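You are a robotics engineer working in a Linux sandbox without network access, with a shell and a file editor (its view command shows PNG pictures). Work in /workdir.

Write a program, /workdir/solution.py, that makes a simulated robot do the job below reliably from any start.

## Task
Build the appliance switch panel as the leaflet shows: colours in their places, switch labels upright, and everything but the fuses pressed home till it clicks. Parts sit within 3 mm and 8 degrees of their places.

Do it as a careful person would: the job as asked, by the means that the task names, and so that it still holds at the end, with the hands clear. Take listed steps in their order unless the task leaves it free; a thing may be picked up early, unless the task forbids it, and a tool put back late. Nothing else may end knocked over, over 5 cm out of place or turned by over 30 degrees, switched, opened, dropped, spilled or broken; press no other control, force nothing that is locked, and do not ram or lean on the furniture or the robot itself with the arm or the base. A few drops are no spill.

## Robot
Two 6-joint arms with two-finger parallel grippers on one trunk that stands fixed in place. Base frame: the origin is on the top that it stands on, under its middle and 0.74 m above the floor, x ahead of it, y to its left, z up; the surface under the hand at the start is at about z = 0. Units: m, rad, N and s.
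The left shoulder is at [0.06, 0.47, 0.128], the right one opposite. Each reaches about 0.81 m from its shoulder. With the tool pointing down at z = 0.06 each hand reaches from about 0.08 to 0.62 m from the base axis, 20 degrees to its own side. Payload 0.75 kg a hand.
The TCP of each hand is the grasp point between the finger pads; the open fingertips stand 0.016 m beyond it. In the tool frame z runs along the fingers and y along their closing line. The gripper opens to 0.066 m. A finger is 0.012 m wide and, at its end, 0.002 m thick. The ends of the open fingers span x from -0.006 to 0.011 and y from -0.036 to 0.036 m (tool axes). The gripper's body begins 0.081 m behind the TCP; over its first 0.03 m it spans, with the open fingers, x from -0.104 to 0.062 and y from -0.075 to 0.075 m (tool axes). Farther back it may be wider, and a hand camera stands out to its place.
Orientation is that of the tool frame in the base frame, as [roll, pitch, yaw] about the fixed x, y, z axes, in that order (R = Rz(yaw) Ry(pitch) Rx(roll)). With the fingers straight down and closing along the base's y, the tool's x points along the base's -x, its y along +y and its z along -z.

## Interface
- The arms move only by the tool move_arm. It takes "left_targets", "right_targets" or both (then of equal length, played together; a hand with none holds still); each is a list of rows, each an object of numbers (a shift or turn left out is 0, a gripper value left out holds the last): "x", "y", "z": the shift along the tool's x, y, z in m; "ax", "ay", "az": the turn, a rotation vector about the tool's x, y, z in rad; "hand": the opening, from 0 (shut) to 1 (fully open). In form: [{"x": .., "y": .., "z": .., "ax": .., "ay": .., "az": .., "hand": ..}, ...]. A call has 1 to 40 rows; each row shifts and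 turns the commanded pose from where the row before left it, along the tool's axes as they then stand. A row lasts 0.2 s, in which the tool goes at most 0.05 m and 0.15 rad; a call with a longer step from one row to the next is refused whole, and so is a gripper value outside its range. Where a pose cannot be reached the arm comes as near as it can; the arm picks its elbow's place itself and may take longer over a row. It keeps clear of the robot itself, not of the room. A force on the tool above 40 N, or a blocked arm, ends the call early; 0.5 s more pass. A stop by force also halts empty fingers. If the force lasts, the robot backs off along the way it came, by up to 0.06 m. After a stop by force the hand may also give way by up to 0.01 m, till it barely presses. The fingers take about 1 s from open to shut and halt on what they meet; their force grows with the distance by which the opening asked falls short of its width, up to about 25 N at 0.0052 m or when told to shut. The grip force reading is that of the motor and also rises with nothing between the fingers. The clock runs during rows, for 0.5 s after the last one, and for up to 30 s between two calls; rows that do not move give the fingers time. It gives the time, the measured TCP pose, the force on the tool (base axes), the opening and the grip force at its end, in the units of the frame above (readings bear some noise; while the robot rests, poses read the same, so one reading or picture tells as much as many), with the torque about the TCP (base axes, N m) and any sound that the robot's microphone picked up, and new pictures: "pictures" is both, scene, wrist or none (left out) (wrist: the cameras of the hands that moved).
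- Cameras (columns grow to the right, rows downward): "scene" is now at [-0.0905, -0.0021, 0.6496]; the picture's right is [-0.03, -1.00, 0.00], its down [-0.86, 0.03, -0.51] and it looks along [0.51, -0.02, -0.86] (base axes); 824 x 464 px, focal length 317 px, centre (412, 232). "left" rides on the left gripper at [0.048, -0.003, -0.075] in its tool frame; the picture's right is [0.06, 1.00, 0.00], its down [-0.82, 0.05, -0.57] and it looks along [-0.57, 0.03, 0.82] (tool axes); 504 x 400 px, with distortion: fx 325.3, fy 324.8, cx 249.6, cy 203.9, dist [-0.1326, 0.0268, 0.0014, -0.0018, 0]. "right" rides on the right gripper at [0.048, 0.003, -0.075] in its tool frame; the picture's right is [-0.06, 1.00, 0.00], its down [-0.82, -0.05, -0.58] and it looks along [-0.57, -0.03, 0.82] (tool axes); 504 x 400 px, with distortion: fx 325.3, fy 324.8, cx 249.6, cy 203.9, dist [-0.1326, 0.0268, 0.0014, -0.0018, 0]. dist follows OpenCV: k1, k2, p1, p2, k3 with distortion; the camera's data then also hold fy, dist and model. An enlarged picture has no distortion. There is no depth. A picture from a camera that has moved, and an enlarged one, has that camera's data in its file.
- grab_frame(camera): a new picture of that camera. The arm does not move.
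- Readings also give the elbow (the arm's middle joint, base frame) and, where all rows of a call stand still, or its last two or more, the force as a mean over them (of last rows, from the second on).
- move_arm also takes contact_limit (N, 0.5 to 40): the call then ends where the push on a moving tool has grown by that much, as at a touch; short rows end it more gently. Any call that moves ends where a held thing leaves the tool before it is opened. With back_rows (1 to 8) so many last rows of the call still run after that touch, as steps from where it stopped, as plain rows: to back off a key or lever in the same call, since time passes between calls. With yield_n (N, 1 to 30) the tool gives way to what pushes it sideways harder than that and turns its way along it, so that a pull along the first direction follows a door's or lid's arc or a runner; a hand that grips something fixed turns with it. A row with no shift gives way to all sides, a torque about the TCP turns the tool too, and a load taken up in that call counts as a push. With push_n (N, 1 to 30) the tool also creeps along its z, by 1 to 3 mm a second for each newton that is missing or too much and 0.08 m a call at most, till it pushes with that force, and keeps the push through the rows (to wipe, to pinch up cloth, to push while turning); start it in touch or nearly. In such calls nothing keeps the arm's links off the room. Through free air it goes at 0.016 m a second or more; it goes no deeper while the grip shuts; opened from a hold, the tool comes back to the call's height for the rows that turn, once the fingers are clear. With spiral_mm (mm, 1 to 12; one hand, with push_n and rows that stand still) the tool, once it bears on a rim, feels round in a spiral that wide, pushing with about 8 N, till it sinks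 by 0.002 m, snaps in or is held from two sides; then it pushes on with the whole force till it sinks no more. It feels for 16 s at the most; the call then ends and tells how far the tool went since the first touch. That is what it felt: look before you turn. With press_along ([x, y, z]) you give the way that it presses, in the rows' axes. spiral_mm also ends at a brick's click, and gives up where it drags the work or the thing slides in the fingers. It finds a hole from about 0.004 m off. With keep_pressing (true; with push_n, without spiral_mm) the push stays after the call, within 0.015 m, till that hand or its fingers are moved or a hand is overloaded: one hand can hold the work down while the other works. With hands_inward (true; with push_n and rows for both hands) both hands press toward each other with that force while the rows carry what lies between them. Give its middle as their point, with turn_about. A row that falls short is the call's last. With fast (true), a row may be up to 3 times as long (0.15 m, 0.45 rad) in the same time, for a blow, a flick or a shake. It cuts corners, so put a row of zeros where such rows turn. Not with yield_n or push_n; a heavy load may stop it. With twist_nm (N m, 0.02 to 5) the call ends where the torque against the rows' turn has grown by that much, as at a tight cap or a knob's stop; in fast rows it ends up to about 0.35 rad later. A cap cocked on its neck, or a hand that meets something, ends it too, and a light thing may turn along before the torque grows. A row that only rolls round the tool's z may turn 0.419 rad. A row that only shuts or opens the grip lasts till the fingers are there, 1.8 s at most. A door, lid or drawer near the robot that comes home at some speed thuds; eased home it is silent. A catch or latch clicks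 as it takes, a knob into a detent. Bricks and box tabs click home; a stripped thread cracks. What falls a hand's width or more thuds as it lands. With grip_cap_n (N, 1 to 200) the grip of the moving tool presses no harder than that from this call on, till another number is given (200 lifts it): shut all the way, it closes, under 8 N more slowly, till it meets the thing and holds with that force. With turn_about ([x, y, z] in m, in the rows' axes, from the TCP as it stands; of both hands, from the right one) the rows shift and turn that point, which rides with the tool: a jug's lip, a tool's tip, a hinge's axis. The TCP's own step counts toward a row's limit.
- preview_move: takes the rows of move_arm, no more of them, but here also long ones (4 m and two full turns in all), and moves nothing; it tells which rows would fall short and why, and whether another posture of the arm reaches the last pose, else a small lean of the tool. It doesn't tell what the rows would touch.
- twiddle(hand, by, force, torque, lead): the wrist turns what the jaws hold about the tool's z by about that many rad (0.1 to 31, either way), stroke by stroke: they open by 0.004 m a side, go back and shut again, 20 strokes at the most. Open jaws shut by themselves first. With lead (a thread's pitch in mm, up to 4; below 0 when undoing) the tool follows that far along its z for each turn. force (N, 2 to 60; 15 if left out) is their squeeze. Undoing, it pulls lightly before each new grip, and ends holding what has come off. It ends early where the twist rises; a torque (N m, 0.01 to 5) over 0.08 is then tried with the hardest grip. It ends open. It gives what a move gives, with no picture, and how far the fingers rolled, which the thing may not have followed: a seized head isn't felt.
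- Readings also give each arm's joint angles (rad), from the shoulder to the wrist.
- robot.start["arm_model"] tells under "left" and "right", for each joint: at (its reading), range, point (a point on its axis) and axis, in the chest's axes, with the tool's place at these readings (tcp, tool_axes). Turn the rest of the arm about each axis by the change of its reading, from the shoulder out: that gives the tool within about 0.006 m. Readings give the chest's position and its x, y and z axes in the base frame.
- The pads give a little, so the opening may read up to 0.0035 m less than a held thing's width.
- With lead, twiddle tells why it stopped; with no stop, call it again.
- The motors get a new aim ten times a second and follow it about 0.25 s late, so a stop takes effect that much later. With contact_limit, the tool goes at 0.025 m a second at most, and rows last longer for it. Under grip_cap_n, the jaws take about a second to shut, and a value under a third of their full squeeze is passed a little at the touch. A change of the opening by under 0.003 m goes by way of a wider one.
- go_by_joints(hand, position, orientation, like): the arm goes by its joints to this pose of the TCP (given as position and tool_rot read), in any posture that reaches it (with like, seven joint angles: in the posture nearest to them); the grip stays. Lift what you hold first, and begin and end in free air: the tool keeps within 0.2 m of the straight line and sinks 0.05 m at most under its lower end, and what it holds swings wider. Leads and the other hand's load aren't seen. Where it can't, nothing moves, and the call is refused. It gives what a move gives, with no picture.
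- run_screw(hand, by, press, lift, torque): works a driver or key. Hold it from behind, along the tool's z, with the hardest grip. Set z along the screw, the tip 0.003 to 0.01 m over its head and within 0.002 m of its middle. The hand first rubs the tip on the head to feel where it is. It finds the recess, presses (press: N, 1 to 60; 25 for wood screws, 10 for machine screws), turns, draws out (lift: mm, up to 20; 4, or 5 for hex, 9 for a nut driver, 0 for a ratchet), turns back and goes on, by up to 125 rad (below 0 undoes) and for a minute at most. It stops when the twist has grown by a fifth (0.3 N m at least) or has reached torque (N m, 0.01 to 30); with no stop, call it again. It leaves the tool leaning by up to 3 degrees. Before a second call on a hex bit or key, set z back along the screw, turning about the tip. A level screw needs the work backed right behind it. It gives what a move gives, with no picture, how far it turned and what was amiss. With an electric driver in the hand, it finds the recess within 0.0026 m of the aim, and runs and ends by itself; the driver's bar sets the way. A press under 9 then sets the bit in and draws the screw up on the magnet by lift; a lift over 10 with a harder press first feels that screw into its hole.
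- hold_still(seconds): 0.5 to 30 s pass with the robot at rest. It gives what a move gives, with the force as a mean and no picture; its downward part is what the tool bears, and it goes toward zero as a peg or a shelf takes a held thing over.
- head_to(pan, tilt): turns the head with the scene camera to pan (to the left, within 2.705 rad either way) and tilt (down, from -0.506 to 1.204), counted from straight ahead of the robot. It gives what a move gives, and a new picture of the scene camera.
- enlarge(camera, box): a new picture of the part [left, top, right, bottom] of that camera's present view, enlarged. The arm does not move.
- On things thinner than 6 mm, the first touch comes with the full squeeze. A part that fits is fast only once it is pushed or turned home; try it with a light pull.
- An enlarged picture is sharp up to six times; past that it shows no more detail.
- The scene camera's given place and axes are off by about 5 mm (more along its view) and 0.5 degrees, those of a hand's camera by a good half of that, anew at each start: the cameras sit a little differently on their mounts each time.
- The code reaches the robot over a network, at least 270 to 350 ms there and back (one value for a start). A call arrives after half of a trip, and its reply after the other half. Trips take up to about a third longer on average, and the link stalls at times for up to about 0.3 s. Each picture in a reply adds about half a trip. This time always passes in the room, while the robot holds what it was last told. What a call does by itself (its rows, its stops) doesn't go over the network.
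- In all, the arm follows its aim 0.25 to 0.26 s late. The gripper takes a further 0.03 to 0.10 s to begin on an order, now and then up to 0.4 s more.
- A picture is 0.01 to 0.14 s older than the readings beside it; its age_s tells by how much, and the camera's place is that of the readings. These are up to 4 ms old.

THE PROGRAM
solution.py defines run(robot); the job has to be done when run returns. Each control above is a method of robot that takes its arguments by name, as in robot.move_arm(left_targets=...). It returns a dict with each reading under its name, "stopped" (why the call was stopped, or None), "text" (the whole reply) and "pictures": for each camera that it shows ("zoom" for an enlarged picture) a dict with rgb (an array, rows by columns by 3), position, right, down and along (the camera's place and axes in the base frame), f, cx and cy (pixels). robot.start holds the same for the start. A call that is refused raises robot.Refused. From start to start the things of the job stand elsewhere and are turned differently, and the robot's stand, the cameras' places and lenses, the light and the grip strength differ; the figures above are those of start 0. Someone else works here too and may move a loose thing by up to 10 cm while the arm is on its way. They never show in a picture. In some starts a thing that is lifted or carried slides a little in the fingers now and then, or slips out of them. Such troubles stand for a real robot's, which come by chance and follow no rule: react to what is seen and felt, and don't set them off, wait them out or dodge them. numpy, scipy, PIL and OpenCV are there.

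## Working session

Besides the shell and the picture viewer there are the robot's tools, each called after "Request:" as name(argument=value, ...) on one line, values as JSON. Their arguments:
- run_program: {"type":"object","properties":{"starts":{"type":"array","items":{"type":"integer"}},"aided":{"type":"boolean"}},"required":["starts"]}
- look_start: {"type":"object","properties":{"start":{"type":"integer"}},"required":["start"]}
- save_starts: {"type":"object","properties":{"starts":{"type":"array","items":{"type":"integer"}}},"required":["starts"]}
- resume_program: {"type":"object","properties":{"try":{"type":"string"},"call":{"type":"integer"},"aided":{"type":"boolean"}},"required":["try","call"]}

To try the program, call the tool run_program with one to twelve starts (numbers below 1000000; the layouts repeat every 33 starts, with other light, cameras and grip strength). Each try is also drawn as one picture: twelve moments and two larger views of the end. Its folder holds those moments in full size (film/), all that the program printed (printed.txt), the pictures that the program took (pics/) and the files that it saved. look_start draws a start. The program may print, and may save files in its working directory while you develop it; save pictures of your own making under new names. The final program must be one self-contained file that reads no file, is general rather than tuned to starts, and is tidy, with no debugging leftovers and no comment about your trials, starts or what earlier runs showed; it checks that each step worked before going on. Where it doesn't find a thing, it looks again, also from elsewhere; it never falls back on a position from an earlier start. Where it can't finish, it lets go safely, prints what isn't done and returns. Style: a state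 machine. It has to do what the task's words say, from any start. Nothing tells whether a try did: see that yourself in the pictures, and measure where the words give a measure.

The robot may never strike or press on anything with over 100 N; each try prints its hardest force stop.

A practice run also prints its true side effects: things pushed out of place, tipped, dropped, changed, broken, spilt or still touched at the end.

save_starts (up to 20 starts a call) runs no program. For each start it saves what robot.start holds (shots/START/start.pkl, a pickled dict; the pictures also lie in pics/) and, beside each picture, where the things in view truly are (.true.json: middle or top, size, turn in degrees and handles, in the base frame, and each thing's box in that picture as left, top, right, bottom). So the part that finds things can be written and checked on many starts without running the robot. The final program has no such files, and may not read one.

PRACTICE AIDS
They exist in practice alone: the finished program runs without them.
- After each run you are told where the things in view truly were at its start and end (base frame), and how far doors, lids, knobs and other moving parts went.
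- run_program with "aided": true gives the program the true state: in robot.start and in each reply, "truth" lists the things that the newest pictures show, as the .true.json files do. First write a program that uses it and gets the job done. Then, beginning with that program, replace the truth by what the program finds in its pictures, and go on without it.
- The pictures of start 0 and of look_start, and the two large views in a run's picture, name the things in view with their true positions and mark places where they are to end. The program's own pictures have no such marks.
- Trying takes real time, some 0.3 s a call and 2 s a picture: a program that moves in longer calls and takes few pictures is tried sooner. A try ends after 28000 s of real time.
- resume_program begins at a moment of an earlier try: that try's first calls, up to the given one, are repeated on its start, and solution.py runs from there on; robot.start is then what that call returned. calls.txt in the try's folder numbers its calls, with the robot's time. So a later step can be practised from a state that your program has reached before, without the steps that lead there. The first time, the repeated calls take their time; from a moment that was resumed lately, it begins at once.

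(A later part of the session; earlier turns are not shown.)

```bash
cd /workdir; cat src/h_station.py src/i_plan.py
```

```text
# ---------------------------------------------------------------- looking and moving about

CLEAR = 0.155
ARM_NOISE = np.linalg.inv(belief(0.6 * MM, 0.15 * DEG))
LENS_NOISE = np.linalg.inv(belief(0.2 * MM, 0.15 * DEG))
JOINT_LOW = np.array([-2.9, -1.6, 0.56, -1.3, 0.25, -2.85])
JOINT_HIGH = np.array([2.9, 1.15, 2.9, 1.3, 2.05, 2.85])


def joints_for(arm, tool):
    """The joints for a tool frame, if they keep well within their ranges."""
    joints = solve_joints(arm.shoulder, tool)
    return joints if joints is not None and ((joints > JOINT_LOW) & (joints < JOINT_HIGH)).all() else None


def viewpoint(arm, target, yaw, tilt, distance, angle=25 * DEG):
    """The tool frame that shows the target from that far, at this angle off the fingers' direction."""
    rot = tool_rot(yaw, tilt)
    return pose(target - rot @ (arm.mount[:3, 3] + distance * np.array([-math.sin(angle), 0, math.cos(angle)])), rot)


def raised(arm, tool, height):
    """The tool frame lifted to this height, and drawn toward the shoulder where the arm is too short for that."""
    out = shifted(tool, EZ * max(height - tool[2, 3], 0))
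    inward = unit((arm.shoulder - tool[:3, 3]) * (1, 1, 0))
    while norm(out[:3, 3] - HAND * out[:3, 2] - arm.shoulder) > 0.597:
        out = shifted(out, 3 * MM * inward)
    return out


def pixel_reach(view, frame, trust):
    """How far in the picture a frame this well known may lie from where it is expected."""
    spread = np.linalg.inv(trust)[:3, :3]
    side = view.frame[:3, :2]
    return 3 * math.sqrt(np.trace(side.T @ spread @ side) / 2) * view.focal[0] / norm(frame[:3, 3] - view.eye)


def clearance(points, things, limit=30 * MM):
    """How far each point, in an array of any shape, lies from the table and the things."""
    flat = points.reshape(-1, 3)
    out = np.minimum(flat[:, 2] + 5 * MM, limit)
    for shape, frame in things:
        radius = np.linalg.norm(np.vstack(shape.corners), axis=1).max() + limit
        near = np.flatnonzero((np.abs(flat[:, 0] - frame[0, 3]) < radius) & (np.abs(flat[:, 1] - frame[1, 3]) < radius))
        out[near] = np.minimum(out[near], shape.distance(carry(inverse(frame), flat[near]), limit))
    return out.reshape(points.shape[:-1])


def hand_room(tools, opening, things, lifts=(0,)):
    """For each tool frame, lifted by each of the lifts, the least clearance of the fingers and of the body."""
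    tools = np.array(tools).reshape(-1, 4, 4)
    rooms = []
    for points in hand_points(opening):
        placed = points @ tools[:, :3, :3].transpose(0, 2, 1) + tools[:, None, :3, 3]
        rooms.append(np.min([clearance(placed + EZ * lift, things).min(1) for lift in lifts], axis=0))
    return rooms


def spot_shape(view, shape, starts, height):
    """Looks for a fixed thing that stands level at this height, near any of the starts."""
    tried = sorted((slide(view, shape, start, (), 24) for start in starts), key=lambda t: -t[0])
    fits = []
    for _, frame in tried[:6]:
        x, y, z = view.on_level(view.project(frame[:3, 3]), height)[0]
        fits.append(search([view], shape, flat_pose(x, y, z, heading(frame)), belief((0.02, 0.02, 0.003), (0.004, 0.01, 0.1)),
                           8, rolls=np.arange(-3, 4, 3) * DEG, keep=1))
    return max(fits, key=lambda fit: fit.share)


class Station:
    """Both arms, the cameras, the panel as far as it is built and what lies round it."""

    def __init__(self, robot):
        self.link = Link(robot)
        self.calibration = Calibration()
        self.arms = [Arm(self.link, self.calibration, side) for side in SIDES]
        self.panel = housing_shape()
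        self.fixtures, self.parts, self.clutter = {}, [], []
        self.overview = None

    def housing(self):
        return self.calibration.housing()

    def fixed_things(self):
        return [(self.panel, self.housing()), *MAST, *self.arms[0].foot(), *self.arms[1].foot()]

    def obstacles(self, without=None):
        return (self.fixed_things() + list(self.fixtures.values()) + self.clutter
                + [(part.kind.shape, part.frame) for part in self.parts if part is not without])

    # moving

    def route(self, arm, goal, pace=0.04):
        """Up, across and down to the goal."""
        start = arm.tool()
        rises = [raised(arm, frame, min(frame[2, 3] + 0.05, CLEAR)) for frame in (start, goal)]
        stops = [start, raised(arm, start, CLEAR), raised(arm, goal, CLEAR), goal]
        for k, rise, end in ((3, rises[1], stops[2]), (1, rises[0], stops[1])):
            if norm((end - rise)[:2, 3]) > 5 * MM:
                stops.insert(k, rise)
        frames = []
        for start, end in zip(stops, stops[1:]):
            if norm(gap(start, end)) > 1 * MM:
                frames += arm.glide(start, end, pace, around=min(start[2, 3], end[2, 3]) > CLEAR - 1 * MM)
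        return frames or [goal]

    def travel(self, arm, goal, pace=0.04, **options):
        for other in self.arms:
            if other is not arm:
                self.park(other)
        arm.rebase()
        return arm.follow(self.route(arm, goal, pace), **options)

    def park(self, arm):
        yaw = math.copysign(35 * DEG, arm.shoulder[1])
        spot = pose(arm.shoulder + np.array([0.27 * math.cos(yaw), 0.27 * math.sin(yaw), 0.09]), tool_rot(yaw))
        for _ in range(3):
            arm.rebase()
            if norm(gap(arm.tool(), spot)[:3]) > 0.04:
                arm.follow(self.route(arm, spot, 0.05))

    # calibrating

    def scene_view(self, picture):
        return View(picture, self.calibration.scene(camera_frame(picture)))

    def zoom(self, box):
        return self.link.call("enlarge", camera="scene", box=[float(edge) for edge in box])["pictures"]["zoom"]

    def find_housing(self, tilt):
        """Finds the housing with the scene camera, and learns from it how that camera sits."""
        cal = self.calibration
        self.overview = self.link.call("head_to", pan=0.0, tilt=tilt)["pictures"]["scene"]
        view = self.scene_view(self.overview)
        starts = [flat_pose(x, y, DECK * MM, yaw * DEG) for x in (0.2, 0.28, 0.36, 0.44)
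                  for y in np.arange(-0.24, 0.25, 0.08) for yaw in (-5, 0, 5)]
        rough = spot_shape(view, self.panel, starts, DECK * MM)
        if rough.share < 0.5:
            return False
        cal.state[36:38] = rough.frame[:2, 3]
        middle = view.project(rough.frame[:3, 3])[0]
        picture = self.zoom(np.r_[middle - view.size / 7, middle + view.size / 7])
        view, given = self.scene_view(picture), camera_frame(picture)
        frame, slopes, trust = cal.expect(
            lambda state: view.frame @ inverse(cal.scene(given, state)) @ cal.housing(state), LENS_NOISE)
        fit = search([view], self.panel, rough.frame, trust, 16)
        if fit.share > 0.6:
            cal.learn(frame, slopes, fit, LENS_NOISE)
        return fit.share > 0.6

    def find_fixtures(self):
        """Finds the leaflet and the fuse rack, which the hands must keep clear of."""
        view, (x, y, _) = self.scene_view(self.overview), self.housing()[:3, 3]
        for name, shape, xs, ys, yaws in (
                ("leaflet", leaflet_shape(), (0.15, 0.25, 0.35, 0.45), np.arange(-0.3, 0.31, 0.1), (-6, -3, 0, 3, 6)),
                ("fuse rack", fuse_rack_shape(), (0.02, 0.1, 0.18), (-0.3, -0.23), (0,))):
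            fit = spot_shape(view, shape, [flat_pose(x + a, y + b, 0, c * DEG) for a, b, c in product(xs, ys, yaws)], 0.0)
            if fit.share > 0.5:
                self.fixtures[name] = (shape, flat_pose(*fit.frame[:2, 3], 0, heading(fit.frame)))

    def see_fingers(self, arm, view):
        """Learns from the fingertips in a view how the camera sits on the hand."""
        cal = self.calibration
        frame, slopes, trust = cal.expect(lambda state: view.frame @ inverse(cal.mount(arm, state)), LENS_NOISE)
        reach, shape = pixel_reach(view, frame, trust), finger_shape(arm.opening())
        fit = search([view], shape, frame, trust, max(reach, 6), depths=np.arange(-14, 15, 2) * MM if reach > 12 else (0,))
        if fit.share > 0.6:
            cal.learn(frame, slopes, fit, LENS_NOISE)
        return fit.share > 0.6

    def see_panel(self, arm, view, hiding=()):
        """Finds the panel in a hand's view and learns from it; returns its frame as the arm now reckons, or None."""
        cal, joints = self.calibration, arm.joints()
        frame, slopes, trust = cal.expect(lambda state: view.frame @ inverse(
            cal.tool(arm, joints, state) @ cal.mount(arm, state)) @ cal.housing(state), ARM_NOISE)
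        reach = pixel_reach(view, frame, trust)
        blockers, wide = [(*thing, 1 * MM) for thing in (arm.jaws(), *hiding)], reach > 16
        fit = search([view], self.panel, frame, trust / 4, max(reach, 8), blockers, keep=3 if wide else 1,
                     rolls=np.arange(-4, 5, 2) * DEG if wide else (0,), depths=(-12 * MM, 0, 12 * MM) if wide else (0,))
        if fit.share < 0.55:
            return None
        seen = inverse(view.frame) @ fit.frame
        cal.learn(frame, slopes, fit, ARM_NOISE)
        view.frame = arm.tool() @ cal.mount(arm)
        return view.frame @ seen

    def calibrate(self, arm):
        """Shows the hand's camera its fingers and the housing; tells whether it saw enough of both."""
        sign = -math.copysign(1, arm.shoulder[1])
        bare = pose(arm.shoulder + (0.27, 0, 0.02), tool_rot(0, -10 * DEG))
        fingers = sum(self.see_fingers(arm, self.travel(arm, bare, hand=opening, still=4, picture=True))
                      for opening in (0.055, 0.036, 0.016))
        panels = 0
        for yaw, tilt, distance in ((60, 10, 0.24), (90, 25, 0.19), (135, 10, 0.2), (90, -5, 0.2), (20, 5, 0.2),
                                    (-20, -5, 0.2), (60, 30, 0.2), (90, 10, 0.17)):
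            goal = raised(arm, viewpoint(arm, self.housing()[:3, 3], sign * yaw * DEG, tilt * DEG, distance), 0.11)
            if hand_room(goal, OPEN, self.obstacles())[1][0] > 25 * MM:
                panels += self.see_panel(arm, self.travel(arm, goal, hand=OPEN, still=1, picture=True)) is not None
        return fingers >= 2 and panels >= 3

    # surveying

    def bench_view(self):
        """The bench as the scene camera shows it, put together from enlarged pieces."""
        plain = self.scene_view(self.overview)
        width, height = plain.size
        rows = plain.project([(BENCH[1, 0], 0, 0.04), (BENCH[0, 0] + 0.02, 0, 0)])[:, 1]
        tall = min(max(np.ptp(rows) / 2, height / 3 + 1), height / 2)
        wide, zoom = tall * width / height, height / tall
        top = np.clip(rows.mean() - tall, 0, height - 2 * tall)
        whole = dict(self.overview, f=self.overview["f"] * zoom, cx=self.overview["cx"] * zoom,
                     cy=(self.overview["cy"] - top) * zoom, rgb=np.zeros((2 * height, round(width * zoom), 3), np.uint8))
        for upper, left in product((top, top + tall), np.linspace(0, width - wide, 3)):
            piece = self.zoom((left, upper, left + wide, upper + tall))
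            scale = whole["f"] / piece["f"]
            place = [(scale, 0, whole["cx"] - 0.5 - scale * (piece["cx"] - 0.5)),
                     (0, scale, whole["cy"] - 0.5 - scale * (piece["cy"] - 0.5))]
            size = whole["rgb"].shape[1::-1]
            covered = cv2.warpAffine(np.ones((height, width), np.uint8), np.array(place), size, flags=cv2.INTER_NEAREST)
            pasted = cv2.warpAffine(np.ascontiguousarray(piece["rgb"]), np.array(place), size, borderMode=cv2.BORDER_REPLICATE)
            whole["rgb"][covered > 0] = pasted[covered > 0]
        return self.scene_view(whole)

    def finder(self, view, hiding):
        return Finder(view, list(self.fixtures.values()), self.fixed_things() + hiding)

    def survey(self, wanted):
        """Looks over the bench with both arms out of the way."""
        for arm in self.arms:
            self.park(arm)
        finder = self.finder(self.bench_view(), self.arms[0].limbs() + self.arms[1].limbs())
        self.parts = finder.find(self.parts, wanted)
        racked = [part.middle() for part in self.parts if part.kind in YOKES and part.middle()[2] > RACK_TOP * MM]
        if racked and "yoke rack" not in self.fixtures:
            self.fixtures["yoke rack"] = (yoke_rack_shape(), flat_pose(*np.mean(racked, axis=0)[:2]))
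            finder.free &= ~finder.view.outline([self.fixtures["yoke rack"]], 3)
        self.clutter = finder.clutter()

    def hand_survey(self, arm, view, spot, wanted):
        """Looks over the bench round a spot with a hand's camera."""
        finder = self.finder(view, [arm.jaws()])
        far = [part for part in self.parts if norm(part.middle() - spot) > 0.1]
        finder.free &= view.outline([(block_shape(220, 0, 45), pose(spot))])
        for part in far:
            finder.claim(part)
        near = [part for part in self.parts if part not in far]
        self.parts = far + finder.find(near, wanted - Counter((part.kind, part.colour) for part in far))
# ---------------------------------------------------------------- choosing arm and grip

TILTS = np.arange(-30, 41, 5) * DEG
RISE = 45 * MM
OVER_HOME = 4 * MM
RELAY_COST = 3.0
BENCH_BEND, PANEL_BEND = 0.62, 0.85


@dataclass(eq=False)
class Grip:
    """A way to hold a part: the tool's frame in the part's, the width there and what speaks against it."""

    tool: np.ndarray
    width: float
    cost: float


@dataclass(eq=False)
class Move:
    """One lift of a part from its frame to a goal, which is a step's slot or else a spot on the bench."""

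    arm: Arm
    part: Part
    grip: Grip
    frame: np.ndarray
    opening: float
    goal: np.ndarray
    step: Step
    cost: float


def grips(kind):
    """The grips from above; round parts are turned by their twins."""
    found = []
    for side, width in enumerate(kind.widths):
        yaws = () if width is None else (90, -90) if kind.period > math.pi else (90,)
        for yaw, tilt in product(yaws, TILTS):
            rot = tool_rot((yaw - 90 * side) * DEG, tilt)
            depth = (kind.hold - kind.floor - 5 * abs(math.sin(tilt))) / math.cos(tilt)
            tool = pose(EZ * kind.hold * MM - rot @ (TIP - EZ * depth * MM), rot)
            found.append(Grip(tool, width * MM, ((tilt / DEG - 5) / 24) ** 2))
    return found


def strain(arm, tool, bent):
    """What speaks against a tool frame for this arm: being folded up, or stretched out near the least elbow angle."""
    joints = joints_for(arm, tool)
    if joints is None or joints[2] < bent or joints_for(arm, shifted(tool, EZ * RISE)) is None:
        return math.inf
    return (max(0, bent + 0.4 - joints[2]) / 0.3) ** 2 + (max(0, joints[2] - 2.5) / 0.4) ** 2 + 0.05 * joints[5] ** 2


def pose_costs(arm, tools, openings, things, bent):
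    """For each tool frame its cost with the best of the openings, and that opening."""
    costs = np.array([strain(arm, tool, bent) for tool in tools])
    chosen, able = np.zeros(len(tools)), np.flatnonzero(np.isfinite(costs))
    if len(able):
        tightness = []
        for rank, opening in enumerate(openings):
            fingers, body = hand_room(np.array(tools)[able], opening, things, (0, RISE / 2))
            tight = 0.5 * rank + (np.maximum(0, 6 * MM - fingers) / (3 * MM)) ** 2 + ((30 * MM - body) / (15 * MM)) ** 2
            tightness.append(np.where((fingers > 1.5 * MM) & (body > 6 * MM), tight, math.inf))
        costs[able] += np.min(tightness, axis=0)
        chosen[able] = np.array(openings)[np.argmin(tightness, axis=0)]
    return costs, chosen


class Planner:
    """Finds the cheapest way for a part into its slot, if need be by way of a spot on the bench."""

    def __init__(self, station):
        self.station, self.refused = station, []
        self.grips = {}

    def options(self, kind, frame, things, rooms, bent, ways):
        """For each arm and grip at this frame of a part: the cost, the twin of the frame to use and the opening."""
        ways = ways or self.grips.setdefault(kind, grips(kind))
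        twins, table = np.array([frame @ twin for twin in kind.twins()]), {}
        for arm, width in product(self.station.arms, {grip.width for grip in ways}):
            alike = [grip for grip in ways if grip.width == width]
            tools = [twin @ grip.tool for grip in alike for twin in twins]
            costs, openings = pose_costs(arm, tools, [min(width + room, OPEN) for room in rooms], things, bent)
            for side, tool, penalty in self.refused:
                if side == arm.side:
                    costs += penalty * (np.abs(np.array(tools) - tool)[:, :3] < (0.3, 0.3, 0.3, 0.02)).all((1, 2))
            for grip, row, opening in zip(alike, costs.reshape(len(alike), -1), openings.reshape(len(alike), -1)):
                if np.isfinite(row.min()):
                    table[arm, grip] = (row.min(), twins[row.argmin()], opening[row.argmin()])
        return table

    def refuse(self, arm, tool, penalty=math.inf):
        """Speaks against tool frames like this one from now on."""
        self.refused.append((arm.side, tool, min(penalty, 1e3)))

    def bench_options(self, part, frame, ways=None):
        return self.options(part.kind, frame, self.station.obstacles(part), (15 * MM, 8 * MM), BENCH_BEND, ways)

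    def slot_options(self, step, things, room=4 * MM):
        frame = shifted(self.station.housing() @ step.slot, EZ * OVER_HOME)
        table = self.options(step.kind, frame, things, (room,), PANEL_BEND, None)
        return {key: value for key, value in table.items() if key[1].width == step.kind.widths[0] * MM}

    def revisit(self, step, built):
        """A move that only takes the hand back to a part in the panel, or None."""
        station = self.station
        rest = panel_shape([other for other in built if (other.x, other.y) != (step.x, step.y)])
        things = [(rest if shape is station.panel else shape, frame) for shape, frame in station.obstacles()]
        moves = [Move(arm, Part(step.kind, step.colour, goal), grip, goal, opening, goal, step, cost + grip.cost)
                 for (arm, grip), (cost, goal, opening) in self.slot_options(step, things, 8 * MM).items()]
        return min(moves, key=lambda move: move.cost, default=None)

    def spots(self, part):
        """Free frames for the part on the bench between the arms."""
        grid = np.array([(x, y, 4 * MM) for x in np.arange(0.1, 0.56, 0.015) for y in np.arange(-0.36, 0.37, 0.015)])
        things = self.station.obstacles(part)
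        room = np.min([shape.distance(carry(inverse(frame), grid), 0.09) for shape, frame in things], axis=0)
        far = np.max([np.linalg.norm((grid - arm.shoulder)[:, :2], axis=1) for arm in self.station.arms], axis=0)
        merit = np.where(room > min(part.kind.size[:2]) / 2 + 18 * MM, 2 * room - np.maximum(far, 0.55), -math.inf)
        outline = part.kind.corners[:, None] + np.linspace(0, 1, 9)[:, None] * (part.kind.corners * (0, -2, 0))[:, None]
        for _ in range(6):
            if np.isfinite(merit.max()):
                x, y, _ = best = grid[merit.argmax()]
                merit[np.linalg.norm(grid - best, axis=1) < 0.07] = -math.inf
                frames = [flat_pose(x, y, 0, yaw) for yaw in part.kind.turns(30 * DEG)]
                yield from (frame for frame in frames if all(
                    shape.distance(carry(inverse(place) @ frame, outline.reshape(-1, 3)), 0.02).min() > 12 * MM
                    for shape, place in things))

    def plan(self, part, step):
        """The first move of the cheapest way, or None."""
        def best(sources, targets, goal_step=None, extra=0.0):
            moves = [Move(arm, part, grip, *sources[arm, grip][1:], targets[arm, grip][1], goal_step,
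                          grip.cost + sources[arm, grip][0] + targets[arm, grip][0] + extra)
                     for arm, grip in sources if (arm, grip) in targets]
            return min(moves, key=lambda move: move.cost, default=None)

        here, there = self.bench_options(part, part.frame), self.slot_options(step, self.station.obstacles())
        chosen = best(here, there, step)
        if not here or not there:
            return None
        least = sum(min(cost + key[1].cost for key, (cost, _, _) in table.items()) for table in (here, there))
        for frame in self.spots(part):
            if chosen and chosen.cost < least + RELAY_COST + 0.7:
                break
            between = self.bench_options(part, frame)
            second = best(between, there)
            first = best(here, between, None, second.cost + RELAY_COST) if second else None
            if first and (chosen is None or first.cost < chosen.cost):
                chosen = first
        return chosen if chosen and chosen.cost < 1e3 else None

    def aside(self, move, held):
        """The best frame on the bench for setting down the part as it now sits in the hand, or None."""
        grip, options = Grip(inverse(held), move.grip.width, 0.0), []
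        for frame in self.spots(move.part):
            cost, twin, _ = self.bench_options(move.part, frame, [grip]).get((move.arm, grip), (math.inf, None, None))
            options.append((cost + 0.05 * len(options), twin))
        return min(options, key=lambda option: option[0], default=(0, None))[1]

    def lookout(self, spot):
        """An arm and a tool frame from which its camera sees a spot on the bench, or None."""
        station, ways = self.station, []
        around = carry(inverse(station.housing()), spot + np.array(list(product((-0.015, 0.02), (-0.04, 0.04), (0.005,)))))
        for arm, yaw, tilt in product(station.arms, np.arange(0, 360, 30) * DEG, (-25 * DEG, -10 * DEG, 10 * DEG, 30 * DEG)):
            tool = viewpoint(arm, spot, yaw, tilt, 0.26, 20 * DEG)
            joints = joints_for(arm, tool)
            if joints is not None and tool[2, 3] > 0.1:
                eye = carry(inverse(station.housing()), (tool @ arm.mount)[:3, 3])
                cost = 5 * station.panel.hides(eye, around, 0).mean() + abs(tilt) + abs(joints[2] - 1.7) + 0.2 * abs(joints[5])
                ways.append((cost, arm, tool))
        for _, arm, tool in sorted(ways, key=lambda way: way[0]):
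            if min(room[0] for room in hand_room(tool, OPEN, station.obstacles())) > 20 * MM:
                return arm, tool
        return None
```

```bash
cd /workdir; cat src/d_parts.py src/e_kinds.py src/b_kin.py; cat dev/x8.py dev/x9.py dev/hooks.py dev/build.py
```

```text
# ---------------------------------------------------------------- the kit and its surroundings, in mm

SLOTS = (45, 15, -15, -45)
ROW = 37
DECK = 52
RACK_TOP = 14
RIM = ((0, 1), (1, 0))


def housing_shape():
    """The origin is the middle of the deck."""
    shape = Shape(3.0)
    shape.rect((0, 0, 0), (142, 176), RIM)
    shape.box((142, 176), -41, 0)
    shape.rect((0, 0, -41), (180, 220), RIM, weight=0.5)
    shape.box((180, 220), -DECK, -41)
    shape.box((22, 16), -36, -14, at=(0, -95))
    for x in (-ROW, ROW):
        shape.rect((x, 0, 0), (36, 120), bright=1)
    for y in SLOTS:
        shape.rect((0, y, 0), (9.2, 27.2), bright=-1, weight=2)
    shape.spacing = 1.5
    for x, y, width in ((ROW, 68, 8), (ROW, -68, 5.4), (9 - ROW, 68, 5.4), (9 - ROW, -68, 8)):
        shape.tier(width, 0, 11, None, 1.5, weight=0.3, at=(x, y))
    return shape


def yoke_shape(fused):
    shape = Shape(2.0)
    shape.tier((46, 150), 0, 8)
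    for y in SLOTS:
        if fused:
            shape.ring((0, y, 8), 18.2)
        else:
            shape.rect((0, y, 8), (32.6, 20.6))
        shape.rect((-21.1, y, 8), (3.6, 22))
    for y in (68, -68):
        shape.ring((0 if fused else 9, y, 8), 8.7 if (y > 0) == fused else 6.2)
    return shape


def cover_shape(fused):
    shape = Shape(2.0)
    shape.tier((52, 156), 0, 13)
    for y in SLOTS:
        if fused:
            shape.ring((0, y, 13), 22.6, bright=1)
        else:
            shape.rect((0, y, 13), (32.9, 23.1), bright=1)
    return shape


def barrel_shape():
    shape = Shape(1.0)
    shape.tier(18, 0, 22, 1.3, None)
    shape.tier(26, 22, 24, 0.4, 0.4)
    shape.tier(21, 24, 36, None, 0.8)
    shape.tier(16, 36, 41, None, 0.75)
    shape.ring((0, 0, 40.2), 10.8, ((-0.7, 0.7), (-0.7, 0.7)), bright=1)
    shape.ring((0, 0, 41), 12.4, ((0, 1), (-0.7, 0.7)))
    return shape


def switch_shape():
    """The white bar on the rocker lies toward +x."""
    shape = Shape(1.0)
    shape.tier((32.1, 20), 0, 22, 0.5, None)
    shape.tier((38, 25), 22, 24)
    shape.tier((32.2, 22.1), 24, 35, None, 0.6)
    rocker = pose((0, 0, 38.1), turn(-EY * 5.7 * DEG))
    shape.rect(rocker[:3, 3], (26.2, 17), RIM, rot=rocker[:3, :3])
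    shape.rect(carry(rocker, EX * 9.6), (4, 15), bright=-1, weight=2, rot=rocker[:3, :3])
    shape.solid(carry(rocker, list(product((-13.1, 13.1), (-8.5, 8.5), (0, -6)))))
    return shape


def fuse_shape():
    shape = Shape(0.8)
    shape.tier(10, 0, 7.3, 0.85, None, weight=0.5)
    shape.tier(10, 7.3, 31, None, None)
    shape.tier(10, 31, 38, None, 0.85)
    for z in (7.3, 31):
        shape.ring((0, 0, z), 10, ((1, 0), (1, 0)))
    return shape


def cap_shape():
    shape = Shape(1.0)
    shape.tier(22, 0, 20, 0.0, 1.0)
    return shape


def fuse_rack_shape():
    shape = Shape(2.0)
    shape.tier((28, 168), 0, 19)
    for y in (-63, -21, 21, 63):
        shape.ring((0, y, 19), 10.7, bright=1)
    return shape


def yoke_rack_shape():
    shape = Shape(2.0)
    shape.box((150, 104), 0, 5)
    for y in (-30, 30):
        shape.box((150, 12), 0, RACK_TOP - 0.5, at=(0, y))
    return shape


def leaflet_shape():
    """The origin is the middle of the leaflet's lower edge; it leans toward +x."""
    shape, slope = Shape(8.0), turn(-EY * 58 * DEG)
    shape.rect(slope @ EX * 153, (306, 425), bright=-1, rot=slope)
    shape.solid([(x, y, z) for x, z in ((0, 0), (162.2, 259.5), (170, 259.5), (170, 0)) for y in (-212.5, 212.5)])
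    return shape


def block_shape(size, low, high):
    shape = Shape(1e3)
    shape.tier(size, low, high, None, None)
    return shape


def finger_shape(opening):
    """The outline of the fingertips in the tool's frame; opening in m."""
    shape = Shape(0.8)
    for sign in (1, -1):
        front, back, outer, flank, heel = (np.array([x, sign * (opening / MM / 2 + y), z]) for x, y, z in (
            (8.67, -0.13, 16), (-1.22, -0.2, 16), (8.67, 1.5, 16), (13.09, 12.05, -7), (-12.83, 3.03, -16.2)))
        shape.line(front, back, EX, EX, bright=EZ, count=12)
        shape.line(front, outer, EX, EX, bright=EZ, count=3)
        shape.line(outer, flank, EX, EX, bright=EZ, count=24)
        shape.line(back, heel, EX, EX, bright=-EX, count=24)
    return shape


def jaw_shape(opening):
    """What the fingers and their carriages hide, in the tool's frame; opening in m."""
    shape, half = Shape(1.0), opening / MM / 2
    sections = (((8.7, -1.2), (-0.1, 1.5), 16), ((23.3, -28.6), (7.4, 36.4), -60))
    for sign in (1, -1):
        shape.solid([(x, sign * (half + y), z) for xs, ys, z in sections for x in xs for y in ys])
        shape.box((44, 80), -70, -37, at=(-1, sign * (half + 45)))
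    return shape


def hand_points(opening):
    """Points on the outside of the hand in the tool's frame: those of the fingers, then those of the body."""
    fingers = []
    for z in (16, 10, 3, -5, -14, -24, -36, -50, -64):
        back, front = np.interp(-z, (-16, 16, 50), (-4, -14, -26)), np.interp(-z, (-16, 16, 50), (10, 16, 24))
        outer = np.interp(-z, (-16, 7, 30), (2, 12.5, 20))
        fingers += [(x, sign * (opening / MM / 2 + y), z) for sign in (1, -1) for y in (0, outer)
                    for x in np.linspace(back, front, 4)]
    body = list(product((-25, 25), np.linspace(-75, 75, 7), (-81, -111)))
    body += product((38, 62), (-12, 12), (-66, -88))
    body += product((-104, -80, -55), (-24, 24), (-100, -150))
    body += product((-32, 32), (-36, 36), (-135, -170, -200, -235))
    return np.array(fingers) * MM, np.array(body) * MM
# ---------------------------------------------------------------- the parts and the order of work

@dataclass(eq=False)
class Kind:
    """A kind of part and how it is handled. Lengths in mm; heights from the part's underside."""

    name: str
    shape: Shape
    period: float   # the turn about its axis after which it looks the same; 0 if it is round
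    home: float     # the height of its underside over the deck when it is home
    way_in: tuple   # how far above home it first meets the panel, enters its fit and is let go
    hold: float     # the height at which the fingers take it
    floor: float    # the lowest that the fingertips may come beside it
    widths: tuple   # its widths there along x and y
    ledges: tuple   # the height at which it is pressed home and the opening for that; then the same under a cover

    def __post_init__(self):
        self.entry, self.mouth, self.loose = np.array(self.way_in) * MM
        self.corners = np.vstack(self.shape.corners)
        self.size = np.ptp(self.corners, axis=0)
        self.centre = EZ * self.size[2] / 2
        self.long = self.size[1] > 0.1

    def turns(self, step):
        """The yaws at which it looks different."""
        return np.arange(0, self.period - 1e-6, step) if self.period else np.zeros(1)

    def twins(self):
        """Turns about its axis that change nothing."""
        return [flat_pose(0, 0, 0, yaw) for yaw in np.arange(0, 2 * math.pi - 1e-6, self.period or 15 * DEG)]


YOKES = [Kind(name + " yoke", yoke_shape(name == "fuse"), 2 * math.pi, 0, (11, 11, 6), 4.5, 0, (46, None), ((8, 38),))
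         for name in ("switch", "fuse")]
COVERS = [Kind(name + " cover", cover_shape(name == "fuse"), math.pi, 0.5, (17, 10.5, 6), 8, 3, (52, None), ((13, 43),))
          for name in ("switch", "fuse")]
SWITCH = Kind("switch", switch_shape(), 2 * math.pi, -14, (22, 22, 14), 32, 27.3, (32.2, 22.1), ((24, 33.8), (35, 28.4)))
BARREL = Kind("barrel", barrel_shape(), 0, -14, (22, 22, 15), 32, 27.3, (21, None), ((24, 22.6), (36, 17.2)))
FUSE = Kind("fuse", fuse_shape(), 0, 1, (26, 26, 18), 31, 25, (10, None), ((38, 3),))
CAP = Kind("cap", cap_shape(), 0, 22, (19, 5, 3.3), 13, 7, (22, None), ((20, 1),))

CIRCUITS = ("orange", "blue", "green", "yellow")
RATINGS = ("brown", "black", "brown", "red")


@dataclass(eq=False)
class Step:
    """One part of the panel: its kind, its colour and its place on the deck in mm."""

    kind: Kind
    colour: str
    x: float
    y: float = 0.0

    def __post_init__(self):
        self.slot = pose(np.array([self.x, self.y, self.kind.home]) * MM)

    def __str__(self):
        place = "" if self.kind.long else " for place %d" % (SLOTS.index(self.y) + 1)
        return "%s %s%s" % (self.colour, self.kind.name, place)


def leaflet_stages():
    """The leaflet's stages in their order; within a stage the order is free."""
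    def row(kind, colours, x):
        return [Step(kind, colour, x, y) for colour, y in zip(colours, SLOTS)]

    def pair(kinds, colour):
        return [Step(kind, colour, x) for kind, x in zip(kinds, (-ROW, ROW))]

    return [pair(YOKES, "grey"), row(SWITCH, CIRCUITS, -ROW), row(BARREL, CIRCUITS, ROW), pair(COVERS, "white"),
            row(FUSE, RATINGS, ROW), row(CAP, ["black"] * 4, ROW)]


def panel_shape(steps):
    """The housing with these steps' parts in their places."""
    shape = housing_shape()
    for step in steps:
        shape.join(step.kind.shape, step.slot)
    return shape


@dataclass(eq=False)
class Part:
    """A loose part where it was last seen."""

    kind: Kind
    colour: str
    frame: np.ndarray
    score: float = 0.0

    def middle(self):
        return carry(self.frame, self.kind.centre)
# ---------------------------------------------------------------- arm geometry

UPPER, CRANK, FORE, HAND = 0.300, 0.060, 0.300, 0.200
DOWN = np.diag([-1.0, 1.0, -1.0])


def tool_rot(yaw, tilt=0.0):
    """Fingers down with the camera looking toward yaw; tilt swings the fingertips that way."""
    return turn(EZ * yaw) @ turn(-EY * tilt) @ DOWN


def links(shoulder, joints):
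    """The tool's frame, and a point and the axis of each of the six joints."""
    frame, points, axes = pose(shoulder), [], []
    steps = ((0, 0, 0), (0, 0, 0), (CRANK, 0, UPPER), (0, 0, FORE), (0, 0, 0), (0, 0, 0))
    for step, axis, angle in zip(steps, (EZ, EY, EY, EZ, EY, EZ), joints):
        frame = frame @ pose(step, turn(axis * angle))
        points.append(frame[:3, 3])
        axes.append(frame[:3, :3] @ axis)
    return frame @ pose(EZ * HAND), np.array(points), np.array(axes)


def jacobian(shoulder, joints, point=None):
    tool, points, axes = links(shoulder, joints)
    point = tool[:3, 3] if point is None else point
    return np.vstack([np.cross(axes, point - points).T, axes.T])


def solve_joints(shoulder, tool, roll=0.0, stretch=False):
    """The elbow-up joints for a tool frame, the last one nearest to roll. Out of reach: None, or stretched to it."""
    wrist = tool[:3, 3] - HAND * tool[:3, 2] - shoulder
    upper, span = math.hypot(UPPER, CRANK), norm(wrist)
    if not stretch and not 0.02 < span < upper + FORE:
        return None
    span = min(max(span, 0.02), upper + FORE - 1e-6)
    waist = math.atan2(wrist[1], wrist[0])
    slope = math.atan2(math.hypot(*wrist[:2]), wrist[2])
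    lift = slope - math.acos((upper ** 2 + span ** 2 - FORE ** 2) / (2 * upper * span)) - math.atan2(CRANK, UPPER)
    fore = slope + math.acos((FORE ** 2 + span ** 2 - upper ** 2) / (2 * FORE * span))
    rest = (turn(EZ * waist) @ turn(EY * fore)).T @ tool[:3, :3]
    last = math.atan2(rest[2, 1], -rest[2, 0])
    return np.array([waist, lift, fore - lift, math.atan2(rest[1, 2], rest[0, 2]),
                     math.acos(np.clip(rest[2, 2], -1, 1)), roll + wrap(last - roll)])


PUSHES=(15,)
_ls=leaflet_stages
class X: proto=0
def leaflet_stages():
    s=_ls(); out=[s[0][1:],s[2][2:]]
    if X.proto==2: out.append(s[3][1:])
    if X.proto: out+=[s[4][2:],s[5][2:]]
    return out
class Lab:
    def __init__(s,J):
        s.J=J; s.S=J.station; s.L=J.link; s.arm=s.S.arms[1]; s.P=s.S.housing()
        def cost(t):
            s.rot=tool_rot(90*DEG,t*DEG); return strain(s.arm,s.at(37,20,10),.85)+((t-5)/24)**2
        t=min(range(0,36,5),key=cost); cost(t); say('LAB tilt',t)
        v=s.S.travel(s.arm,s.at(37,-30,62),hand=OPEN,still=1,picture=True); p=s.S.see_panel(s.arm,v); s.P=s.S.housing() if p is None else p
    def net(s): return sum(x.count('snap')-x.count('pop') for x in s.L.sounds)-sum(st.kind is not FUSE for st in s.J.built)
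    def at(s,x,y,z): return pose(carry(s.P,np.array([x,y,z])*MM)-s.rot@(TIP-EX*np.clip(s.rot[2,0]*30,-5,5)*MM),s.rot)
    def exact(s,T):
        s.arm.go(T,.006,free=False)
        for _ in range(2):
            m=carry(T,TIP)-s.arm.tip()
            if norm(m[:2])<1.3*MM and abs(m[2])<2.5*MM: break
            s.arm.creep(s.arm.tip(),m*(1,1,abs(m[2])>2*MM),free=False)
    def up(s):
        T=s.arm.tool(); z=s.at(0,0,54 if X.proto else 38)[2,3]
        if T[2,3]<z-3*MM: s.arm.go(shifted(T,EZ*(z-T[2,3])),.01,free=False)
        s.arm.rebase()
    def reach(s,x,y,z,opening):
        s.arm.go(s.at(x,y,54 if X.proto else 38),.015,hand=opening*MM,still=3); s.exact(s.at(x,y,z))
    def push(s,d,step,most,stop,dz=1):
        n=len(s.L.sounds); k=0; rest=s.arm.aim; z=s.arm.tip()
        while k*step<most and not any(s.L.heard(w,n) for w in stop) and not s.arm.short and norm(s.arm.tip()-z)<dz: s.arm.bear(d*step,still=1); k+=1
        s.last='%.0fN F%s moved %s'%(k*step,np.array(s.arm.read('contact_force')).round(),(s.arm.tip()-z)*1e3); s.mid=list(s.L.sounds[n:])
        if not s.arm.short: s.arm.send([rest])
    def poke(s,name,x,y,z,opening,most=15,stop=('snap',),wide=0):
        n=len(s.L.sounds); s.reach(x,y,z+6,opening+wide)
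        if wide: s.arm.send([],hand=opening*MM,still=1)
        s.arm.go(s.at(x,y,z),.003,free=False,still=1); s.push(-EZ,3,most,stop); h=(s.arm.tip()[2]-carry(s.at(x,y,z),TIP)[2])*1e3
        s.arm.creep(s.arm.tip(),EZ*5*MM,free=False)
        if wide: s.arm.send([],hand=(opening+wide)*MM)
        s.up(); say('## poke',name,s.last,'h%.1f'%h,s.mid,'all',s.L.sounds[n:],'net',s.net())
    def flange(s,y,**k): s.poke('flange%d'%y,37,y,10,23.2 if X.proto else 22.6,wide=7,**k)
    def yoke(s,y,**k): s.poke('yoke%d'%y,37,y,8,38,**k)
    def cap(s,y,**k): s.poke('cap%d'%y,37,y,42,8,**k)
    def cover(s,y,**k): s.poke('cover%d'%y,37,y,13.5,43,**k)
    def grip(s,y,z,width):
        n=len(s.L.sounds); s.reach(37,y,z,width+9); s.arm.settle(); s.arm.send([],hand=0,still=2); s.g='grip %.1f %s'%(s.arm.opening()*1e3,s.L.sounds[n:]); return n
    def let(s,width):
        s.arm.send([],hand=(width+9)*MM,still=1); s.up()
    def shove(s,y,z,width,d,step=1.5):
        n=s.grip(y,z,width); s.last=s.mid=''
        if not s.L.heard('pop',n): s.push(np.array(d,float),step,24,('pop',),5*MM)
        s.let(width); say('## shove',y,z,d,s.g,s.last,s.mid,'all',s.L.sounds[n:],'net',s.net())
    def lift(s,y,z,width):
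        n=s.grip(y,z,width); s.arm.send([],still=1,picture=True); z0=s.arm.tip()[2]; a=_Dev.n
        for _ in range(4):
            if s.arm.tip()[2]-z0>2.5*MM: break
            s.arm.creep(s.arm.tip(),EZ*3*MM,free=False,still=1)
        s.arm.send([],still=1,picture=True); h=s.arm.tip()[2]-z0; b=_Dev.n; mid=list(s.L.sounds[n:])
        if h>4*MM: s.arm.creep(s.arm.tip(),-EZ*(h-3*MM),free=False)
        s.let(width); say('## lift',y,z,s.g,'by %.1f'%(h*1e3),'pics',a,b,mid,'all',s.L.sounds[n:],'net',s.net())
    def fix(s,*acts):
        for act in acts:
            if s.net()>=0: break
            act()
def _identify(B,y,lift):
    o=-60-y
    if X.proto==0:
        A=[lambda:B.flange(y),lambda:B.flange(o)]
        B.fix(*A,*([lambda:(B.lift(y,14,21),B.flange(y))] if lift else []),lambda:B.yoke(y),lambda:B.yoke(15),*A)
    elif X.proto==1:
        A=[lambda:B.cap(y),lambda:B.flange(y)]
        B.fix(*A,*([lambda:(B.lift(y,30,22),B.cap(y))] if lift else []),lambda:B.yoke(y),lambda:B.yoke(15),lambda:B.flange(o),lambda:B.flange(y))
    else:
        B.fix(lambda:B.cap(y),lambda:B.cover(y),lambda:(B.lift(y,30,22),B.cap(y)),lambda:B.cover(15),lambda:(B.lift(20,5,52),B.cover(15)),lambda:B.cap(y))
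def audit(self):
    if sum(x.count('snap')-x.count('pop') for x in self.link.sounds)<sum(st.kind is not FUSE for st in self.built) and self.move.step.kind is CAP:
        say('## real press popped',self.move.step,self.link.sounds[self.since:]); B=Lab(self); _identify(B,self.move.step.y,X.lift); B.up()
    return self.survey
Job.audit=audit
def finish(self):
    if self.pending(): say('## pending',[str(p) for p in self.pending()])
    B=Lab(self); say('## start net',B.net()); T=lambda:self.link.reading['time']
    if X.proto==0:
        trials=[(lambda:B.flange(-45,most=30,stop=('pop',)),-45),(lambda:B.yoke(55,most=27,stop=('pop',)),-45),(lambda:B.shove(-45,15,21,(1,0,0)),-45),
            (lambda:B.shove(-15,15,21,(0,1,0)),-15),(lambda:B.shove(15,2,46,(1,0,0)),-15),(lambda:B.shove(-15,15,21,(0,0,1)),-15),(lambda:B.shove(15,2,46,(0,0,1)),-45),
            (lambda:B.shove(-45,15,21,(0,-1,0)),-45),(lambda:B.shove(-15,15,21,(-1,0,0)),-15)]
    else:
        trials=[(lambda:B.cap(-45,most=30,stop=('pop',)),-45),(lambda:B.cap(-15,most=30,stop=('pop',)),-15)]*2+[(lambda:B.shove(-15,30,22,(1,0,0),1),-15),(lambda:B.shove(-45,30,22,(0,1,0),1),-45)]
    for k,(act,y) in enumerate(trials):
        if T()>1150 or B.net()<-1: break
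        act(); _identify(B,y,(k+X.lift)%2)
    self.station.park(B.arm)
Job.finish=finish
def run(robot):
    import re
    m=re.search(r'start(\d+)',os.getcwd()); k=int(m[1]) if m else int(robot.start['pictures']['scene']['rgb'].sum())
    order=[4,6,10,11,13,15,37,39,43,44,46,48]; i=order.index(k) if k in order else k%12
    X.proto=[0,1,2,1,0,2,1,2,0,2,1,0][i]; X.lift=i//6; say('## proto',X.proto,X.lift,os.getcwd())
    Job(robot).run()
def run(robot):
    J=Job(robot); _Dev.job=J; S=J.station; L=J.link; _Dev.state='x'
    J.calibrate(); P=S.housing()
    def seq(name,arm,acts):
        out=[]; q0=arm.joints(); p0=arm.tip()
        for a in acts:
            a(); q=(arm.joints()-q0)*1e3; out.append('%.1f,%.1f,%.1f'%(q[2],q[3],q[4]))
        say('##',name,' '.join(out),'F',np.array(arm.read('contact_force')).round())
    hold=lambda:L.call('hold_still',seconds=0.5)
    for arm,y in ((S.arms[1],-30),(S.arms[1],30),(S.arms[0],30)):
        spot=carry(P,np.array([0,y,0])*MM); yaw=math.atan2(*(spot-arm.shoulder)[1::-1])
        t=min(range(0,41,5),key=lambda t:strain(arm,press_frame(spot+EZ*.04,tool_rot(yaw,t*DEG)),.85)+((t-5)/24)**2); rot=tool_rot(yaw,t*DEG)
        if not np.isfinite(strain(arm,press_frame(spot+EZ*.04,rot),.85)): continue
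        say('## arm',arm.side,y,'tilt',t); up=press_frame(spot+EZ*.04,rot)
        S.travel(arm,up,hand=1*MM,still=1); seq('air hold',arm,[hold]*12)
        seq('air still',arm,[lambda:arm.send([],still=1)]*6)
        seq('air 1N',arm,[lambda:arm.send([arm.wound(-EZ)],still=1)]*8+[hold]*4)
        arm.go(press_frame(spot+EZ*.012,rot),.01,still=1); seq('air2 still',arm,[lambda:arm.send([],still=1)]*8)
        for mode in range(3):
            arm.go(press_frame(spot+EZ*3*MM,rot),.003,free=False,still=1); seq('near hold',arm,[hold]*5); rest=arm.aim
            if mode==0: seq('1N steps',arm,[lambda:arm.send([arm.wound(-EZ)],still=1)]*14+[hold]*5)
            if mode==1: seq('smooth',arm,[lambda:arm.send([arm.wound(-EZ*k*.4) for k in range(1,36)])]+[hold]*6)
            if mode==2: seq('step',arm,[lambda:arm.send([arm.wound(-EZ*6)])]+[hold]*6+[lambda:arm.send([arm.wound(-EZ*8)])]+[hold]*6)
            seq('unload',arm,[lambda:arm.send([rest])]+[hold]*4)
            arm.go(press_frame(spot+EZ*.012,rot),.006,free=False,still=1)
# ---- dev hooks
import pickle, time, os, json, traceback
np.set_printoptions(linewidth=200,suppress=True,precision=1)
U=np.array([1e3,1e3,1e3,1/DEG,1/DEG,1/DEG])
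class _Dev: n=0; log=[]; fits=[]; depth=0; out=None; shapes={}; events=[]; job=None; infit=False; state=''
def say(*a):
    if _Dev.out is None: _Dev.out=open('log.txt','w',buffering=1)
    print(f'[{_Dev.n}]',*a,file=_Dev.out)
_call=Link.call
def _hcall(self,control,**kw):
    r=_call(self,control,**kw); _Dev.n+=1
    d={k:v for k,v in r.items() if k not in('pictures','text','truth')}; d['pics']={c:{k:v for k,v in p.items() if k!='rgb'} for c,p in (r.get('pictures') or {}).items()}
    for c,p in (r.get('pictures') or {}).items():
        p['name']=f'{_Dev.n:04d}_{c}'
        if c!='zoom': cv2.imwrite('p'+p['name']+'.jpg',np.ascontiguousarray(p['rgb'])[:,:,::-1],[cv2.IMWRITE_JPEG_QUALITY,97,cv2.IMWRITE_JPEG_SAMPLING_FACTOR,cv2.IMWRITE_JPEG_SAMPLING_FACTOR_444])
    d['call']=control; d['kw']=kw; d['n']=_Dev.n; _Dev.log.append(d)
    known=('time','left_','right_','chest','head','left joints allow','right joints allow','truth','scene','left:','right:','zoom','stops so far','taken','every row')
    extra=[l for l in r['text'].split('\n') if l.strip() and not l.startswith(known)]
    if extra and control!='enlarge': say('   !!',' | '.join(extra)[:260])
    return r
Link.call=_hcall
_vinit=View.__init__
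def _hview(self,picture,frame):
    _vinit(self,picture,frame); self.name=picture.get('name','start'); self.meta={k:v for k,v in picture.items() if k!='rgb'}
View.__init__=_hview
_bv=Station.bench_view
def _hbv(self):
    v=_bv(self); v.name=f'{_Dev.n:04d}_bench'; cv2.imwrite('p'+v.name+'.jpg',v.rgb[:,:,::-1],[cv2.IMWRITE_JPEG_QUALITY,95,cv2.IMWRITE_JPEG_SAMPLING_FACTOR,cv2.IMWRITE_JPEG_SAMPLING_FACTOR_444])
    _Dev.events.append(dict(n=_Dev.n,what='bench',view=(v.name,v.meta,v.frame),cal=self.calibration.state.copy(),joints=[a.joints() for a in self.arms],fixtures={k:f for k,(s,f) in self.fixtures.items()},
        known=[(p.kind.name,p.colour,p.frame) for p in self.parts],built=[str(s) for s in _Dev.job.built])); return v
Station.bench_view=_hbv
def _sh(s):
    key=(len(s.rows),len(s.solids),float(np.abs(s.rows).sum()),float(np.abs(np.vstack(s.corners)).sum()) if s.corners else 0)
    if key not in _Dev.shapes: _Dev.shapes[key]=('SHAPE',{k:(list(v) if isinstance(v,list) else v) for k,v in s.__dict__.items()})
    return _Dev.shapes[key]
def _flat(o):
    if isinstance(o,Shape): return _sh(o)
    if isinstance(o,(list,tuple)): return type(o)(_flat(x) for x in o)
    if isinstance(o,dict): return {k:_flat(v) for k,v in o.items()}
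    return o
_last=[None]
def _wrapfit(fn,name):
    def w(views,shape,*a,**k):
        _Dev.depth+=1
        try: f=fn(views,shape,*a,**k)
        finally: _Dev.depth-=1
        if _Dev.depth==0 and not(name=='refine' and _Dev.infit):
            _last[0]=f; _Dev.fits.append(dict(n=_Dev.n,fn=name,views=[(v.name,v.meta,v.frame) for v in views],shape=_sh(shape),a=_flat(a),k=_flat(k),frame=f.frame,share=f.share,count=f.count))
        return f
    return w
search=_wrapfit(search,'search')
_ff=Finder.fit
def _hff(self,kind,colour,starts,*a,**k):
    _Dev.infit=True; p=_ff(self,kind,colour,starts,*a,**k); _Dev.infit=False; v=self.view
    if 'bench' not in v.name:
        if len(starts)==1 or p.score>GOOD: say('  fit',kind.name,p.colour,'%.2f'%p.score,gap(starts[0],p.frame)*U)
        _Dev.fits.append(dict(n=_Dev.n,fn='fit',views=[(v.name,v.meta,v.frame)],shape=_sh(kind.shape),a=(),k=dict(blockers=_flat(self.blockers[8:9])),frame=p.frame,share=p.score,count=0))
    return p
Finder.fit=_hff
def _state(name):
    fn=getattr(Job,name)
    def w(self):
        _Dev.job=self; _Dev.state=name; t=time.process_time(); nxt=fn(self); m=self.move; x=''
        if name=='plan' and nxt==self.approach:
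            T=m.frame@m.grip.tool; G=m.goal@m.grip.tool
            x='== %s %s -> %s | %s tilt %.0f yaw %.0f>%.0f open %.0f cost %.1f at %s'%(m.part.colour,m.part.kind.name,m.step or 'bench %s'%m.goal[:2,3],m.arm.side,math.asin(np.clip(T[:3,2]@turn(EZ*tool_heading(T))[:,0],-1,1))/DEG,tool_heading(T)/DEG,tool_heading(G)/DEG,m.opening*1e3,m.cost,(m.frame[:3,3]*1e3).round())+' elb %.2f %.2f'%(solve_joints(m.arm.shoulder,T)[2],solve_joints(m.arm.shoulder,G)[2])
        if name in('survey','search'):
            x='%d parts, missing %s, clutter %s'%(len(self.station.parts),[(k.name,c) for k,c in self.missing()],[(f[:2,3]*1e3).round().tolist() for s,f in self.station.clutter])
        if name=='calibrate': x=str(self.station.calibration.state[36:48]*np.r_[U,U])+str({k:(f[:2,3]*1e3).round() for k,(s,f) in self.station.fixtures.items()})
        if name=='audit' and nxt!=self.survey: x='%s unclicked %d'%(m.step,self.unclicked())
        if name=='audit' and self.doubts: x+=' doubts %d'%self.doubts
        if name=='grasp': x='opening %.1f'%(m.arm.opening()*1e3)+(' held %s'%(gap(inverse(m.grip.tool),self.held)*U) if nxt!=self.withdraw else '')
        if name=='inspect' and _last[0]: x='share %.2f %s'%(_last[0].share,gap(np.eye(4),inverse(self.home())@_last[0].frame)*U)
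        say(name,'>',getattr(nxt,'__name__',None),x,'(%.0fs)'%(time.process_time()-t) if time.process_time()-t>5 else ''); return nxt
    w.__name__=name; setattr(Job,name,w)
for _n in [n for n,f in vars(Job).items() if callable(f) and f.__code__.co_argcount==1 and n not in('run','pending','wanted','missing','stage','__init__','home','offset','snapped','unclicked','clear_off')]: _state(_n)
refine=_wrapfit(refine,'refine')
_sheld=Job.see_held
def _hheld(self,view,**k):
    h=self.held; n=len(_Dev.fits); r=_sheld(self,view,**k); d=gap(h,self.held)*U; self._hs=' '.join('%.2f'%f['share'] for f in _Dev.fits[n:])
    if k or not r or norm(d)>1e-6: say('  held',r,self._hs,d)
    return r
Job.see_held=_hheld
_meas=Job.measure
def _hmeas(self,view):
    f=_meas(self,view)
    if f: say('  rel',self._hs,'| %.2f'%_last[0].share,self.offset()*U,'F',np.array(self.move.arm.read('contact_force')).round())
    return f
Job.measure=_hmeas
_creep=Arm.creep
def _hcreep(self,point,shift,twist=0.,rub=0.,**k):
    a=self.tip(); v=_creep(self,point,shift,twist,rub,**k); J=_Dev.job
    say('  creep',np.asarray(shift)*1e3,'rub %.1f'%(rub*1e3) if rub else '','>',(self.tip()-a)*1e3,*(('rel',(J.offset()*U)[[0,1,2,5]]) if _Dev.state=='insert' else ()),'F',np.array(self.read('contact_force')).round()); return v
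Arm.creep=_hcreep
_ph=Job.push_home
def _hph(self,spot,owed,most):
    a=_Dev.n; _ph(self,spot,owed,most); arm=self.move.arm; s=arm.side; L=[d for d in _Dev.log[a:] if s+'_position' in d]; out=[]
    for d in L:
        T=pose(d[s+'_position'],Rotation.from_euler('xyz',d[s+'_tool_rot']).as_matrix()); q=solve_joints(arm.shoulder,T,arm.joints()[5],stretch=True)
        h=(carry(arm.calibration.tool(arm,q),TIP)[2]-spot[2])*1e3; out.append('%.1f/%.0f%s'%(h,d[s+'_contact_force'][2],'*'+d['heard'].replace(', ','+') if d.get('heard') else ''))
    say('  push',self.move.step.kind.name,self.move.step.y,'owed',owed,':',' '.join(out))
Job.push_home=_hph
def dump():
    pickle.dump(_Dev.log,open('log.pkl','wb')); pickle.dump(_Dev.fits,open('fits.pkl','wb')); pickle.dump(_Dev.events,open('events.pkl','wb'))
def guarded(fn):
    def run(robot):
        try: fn(robot)
        except Exception: say(traceback.format_exc()); print(traceback.format_exc()[-600:])
        finally: dump()
    return run
import sys,glob
parts=[open(f).read().rstrip('\n')+'\n\n\n' for f in sorted(glob.glob('/workdir/src/*.py'))]
if len(sys.argv)>1: parts+=[open('/workdir/dev/hooks.py').read()]+[open(f).read() for f in sys.argv[1:]]+['\nrun=guarded(run)\n']
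src=''.join(parts).rstrip('\n')+'\n'; compile(src,'solution.py','exec'); open('/workdir/solution.py','w').write(src); print(len(src.split('\n')),'lines')
```

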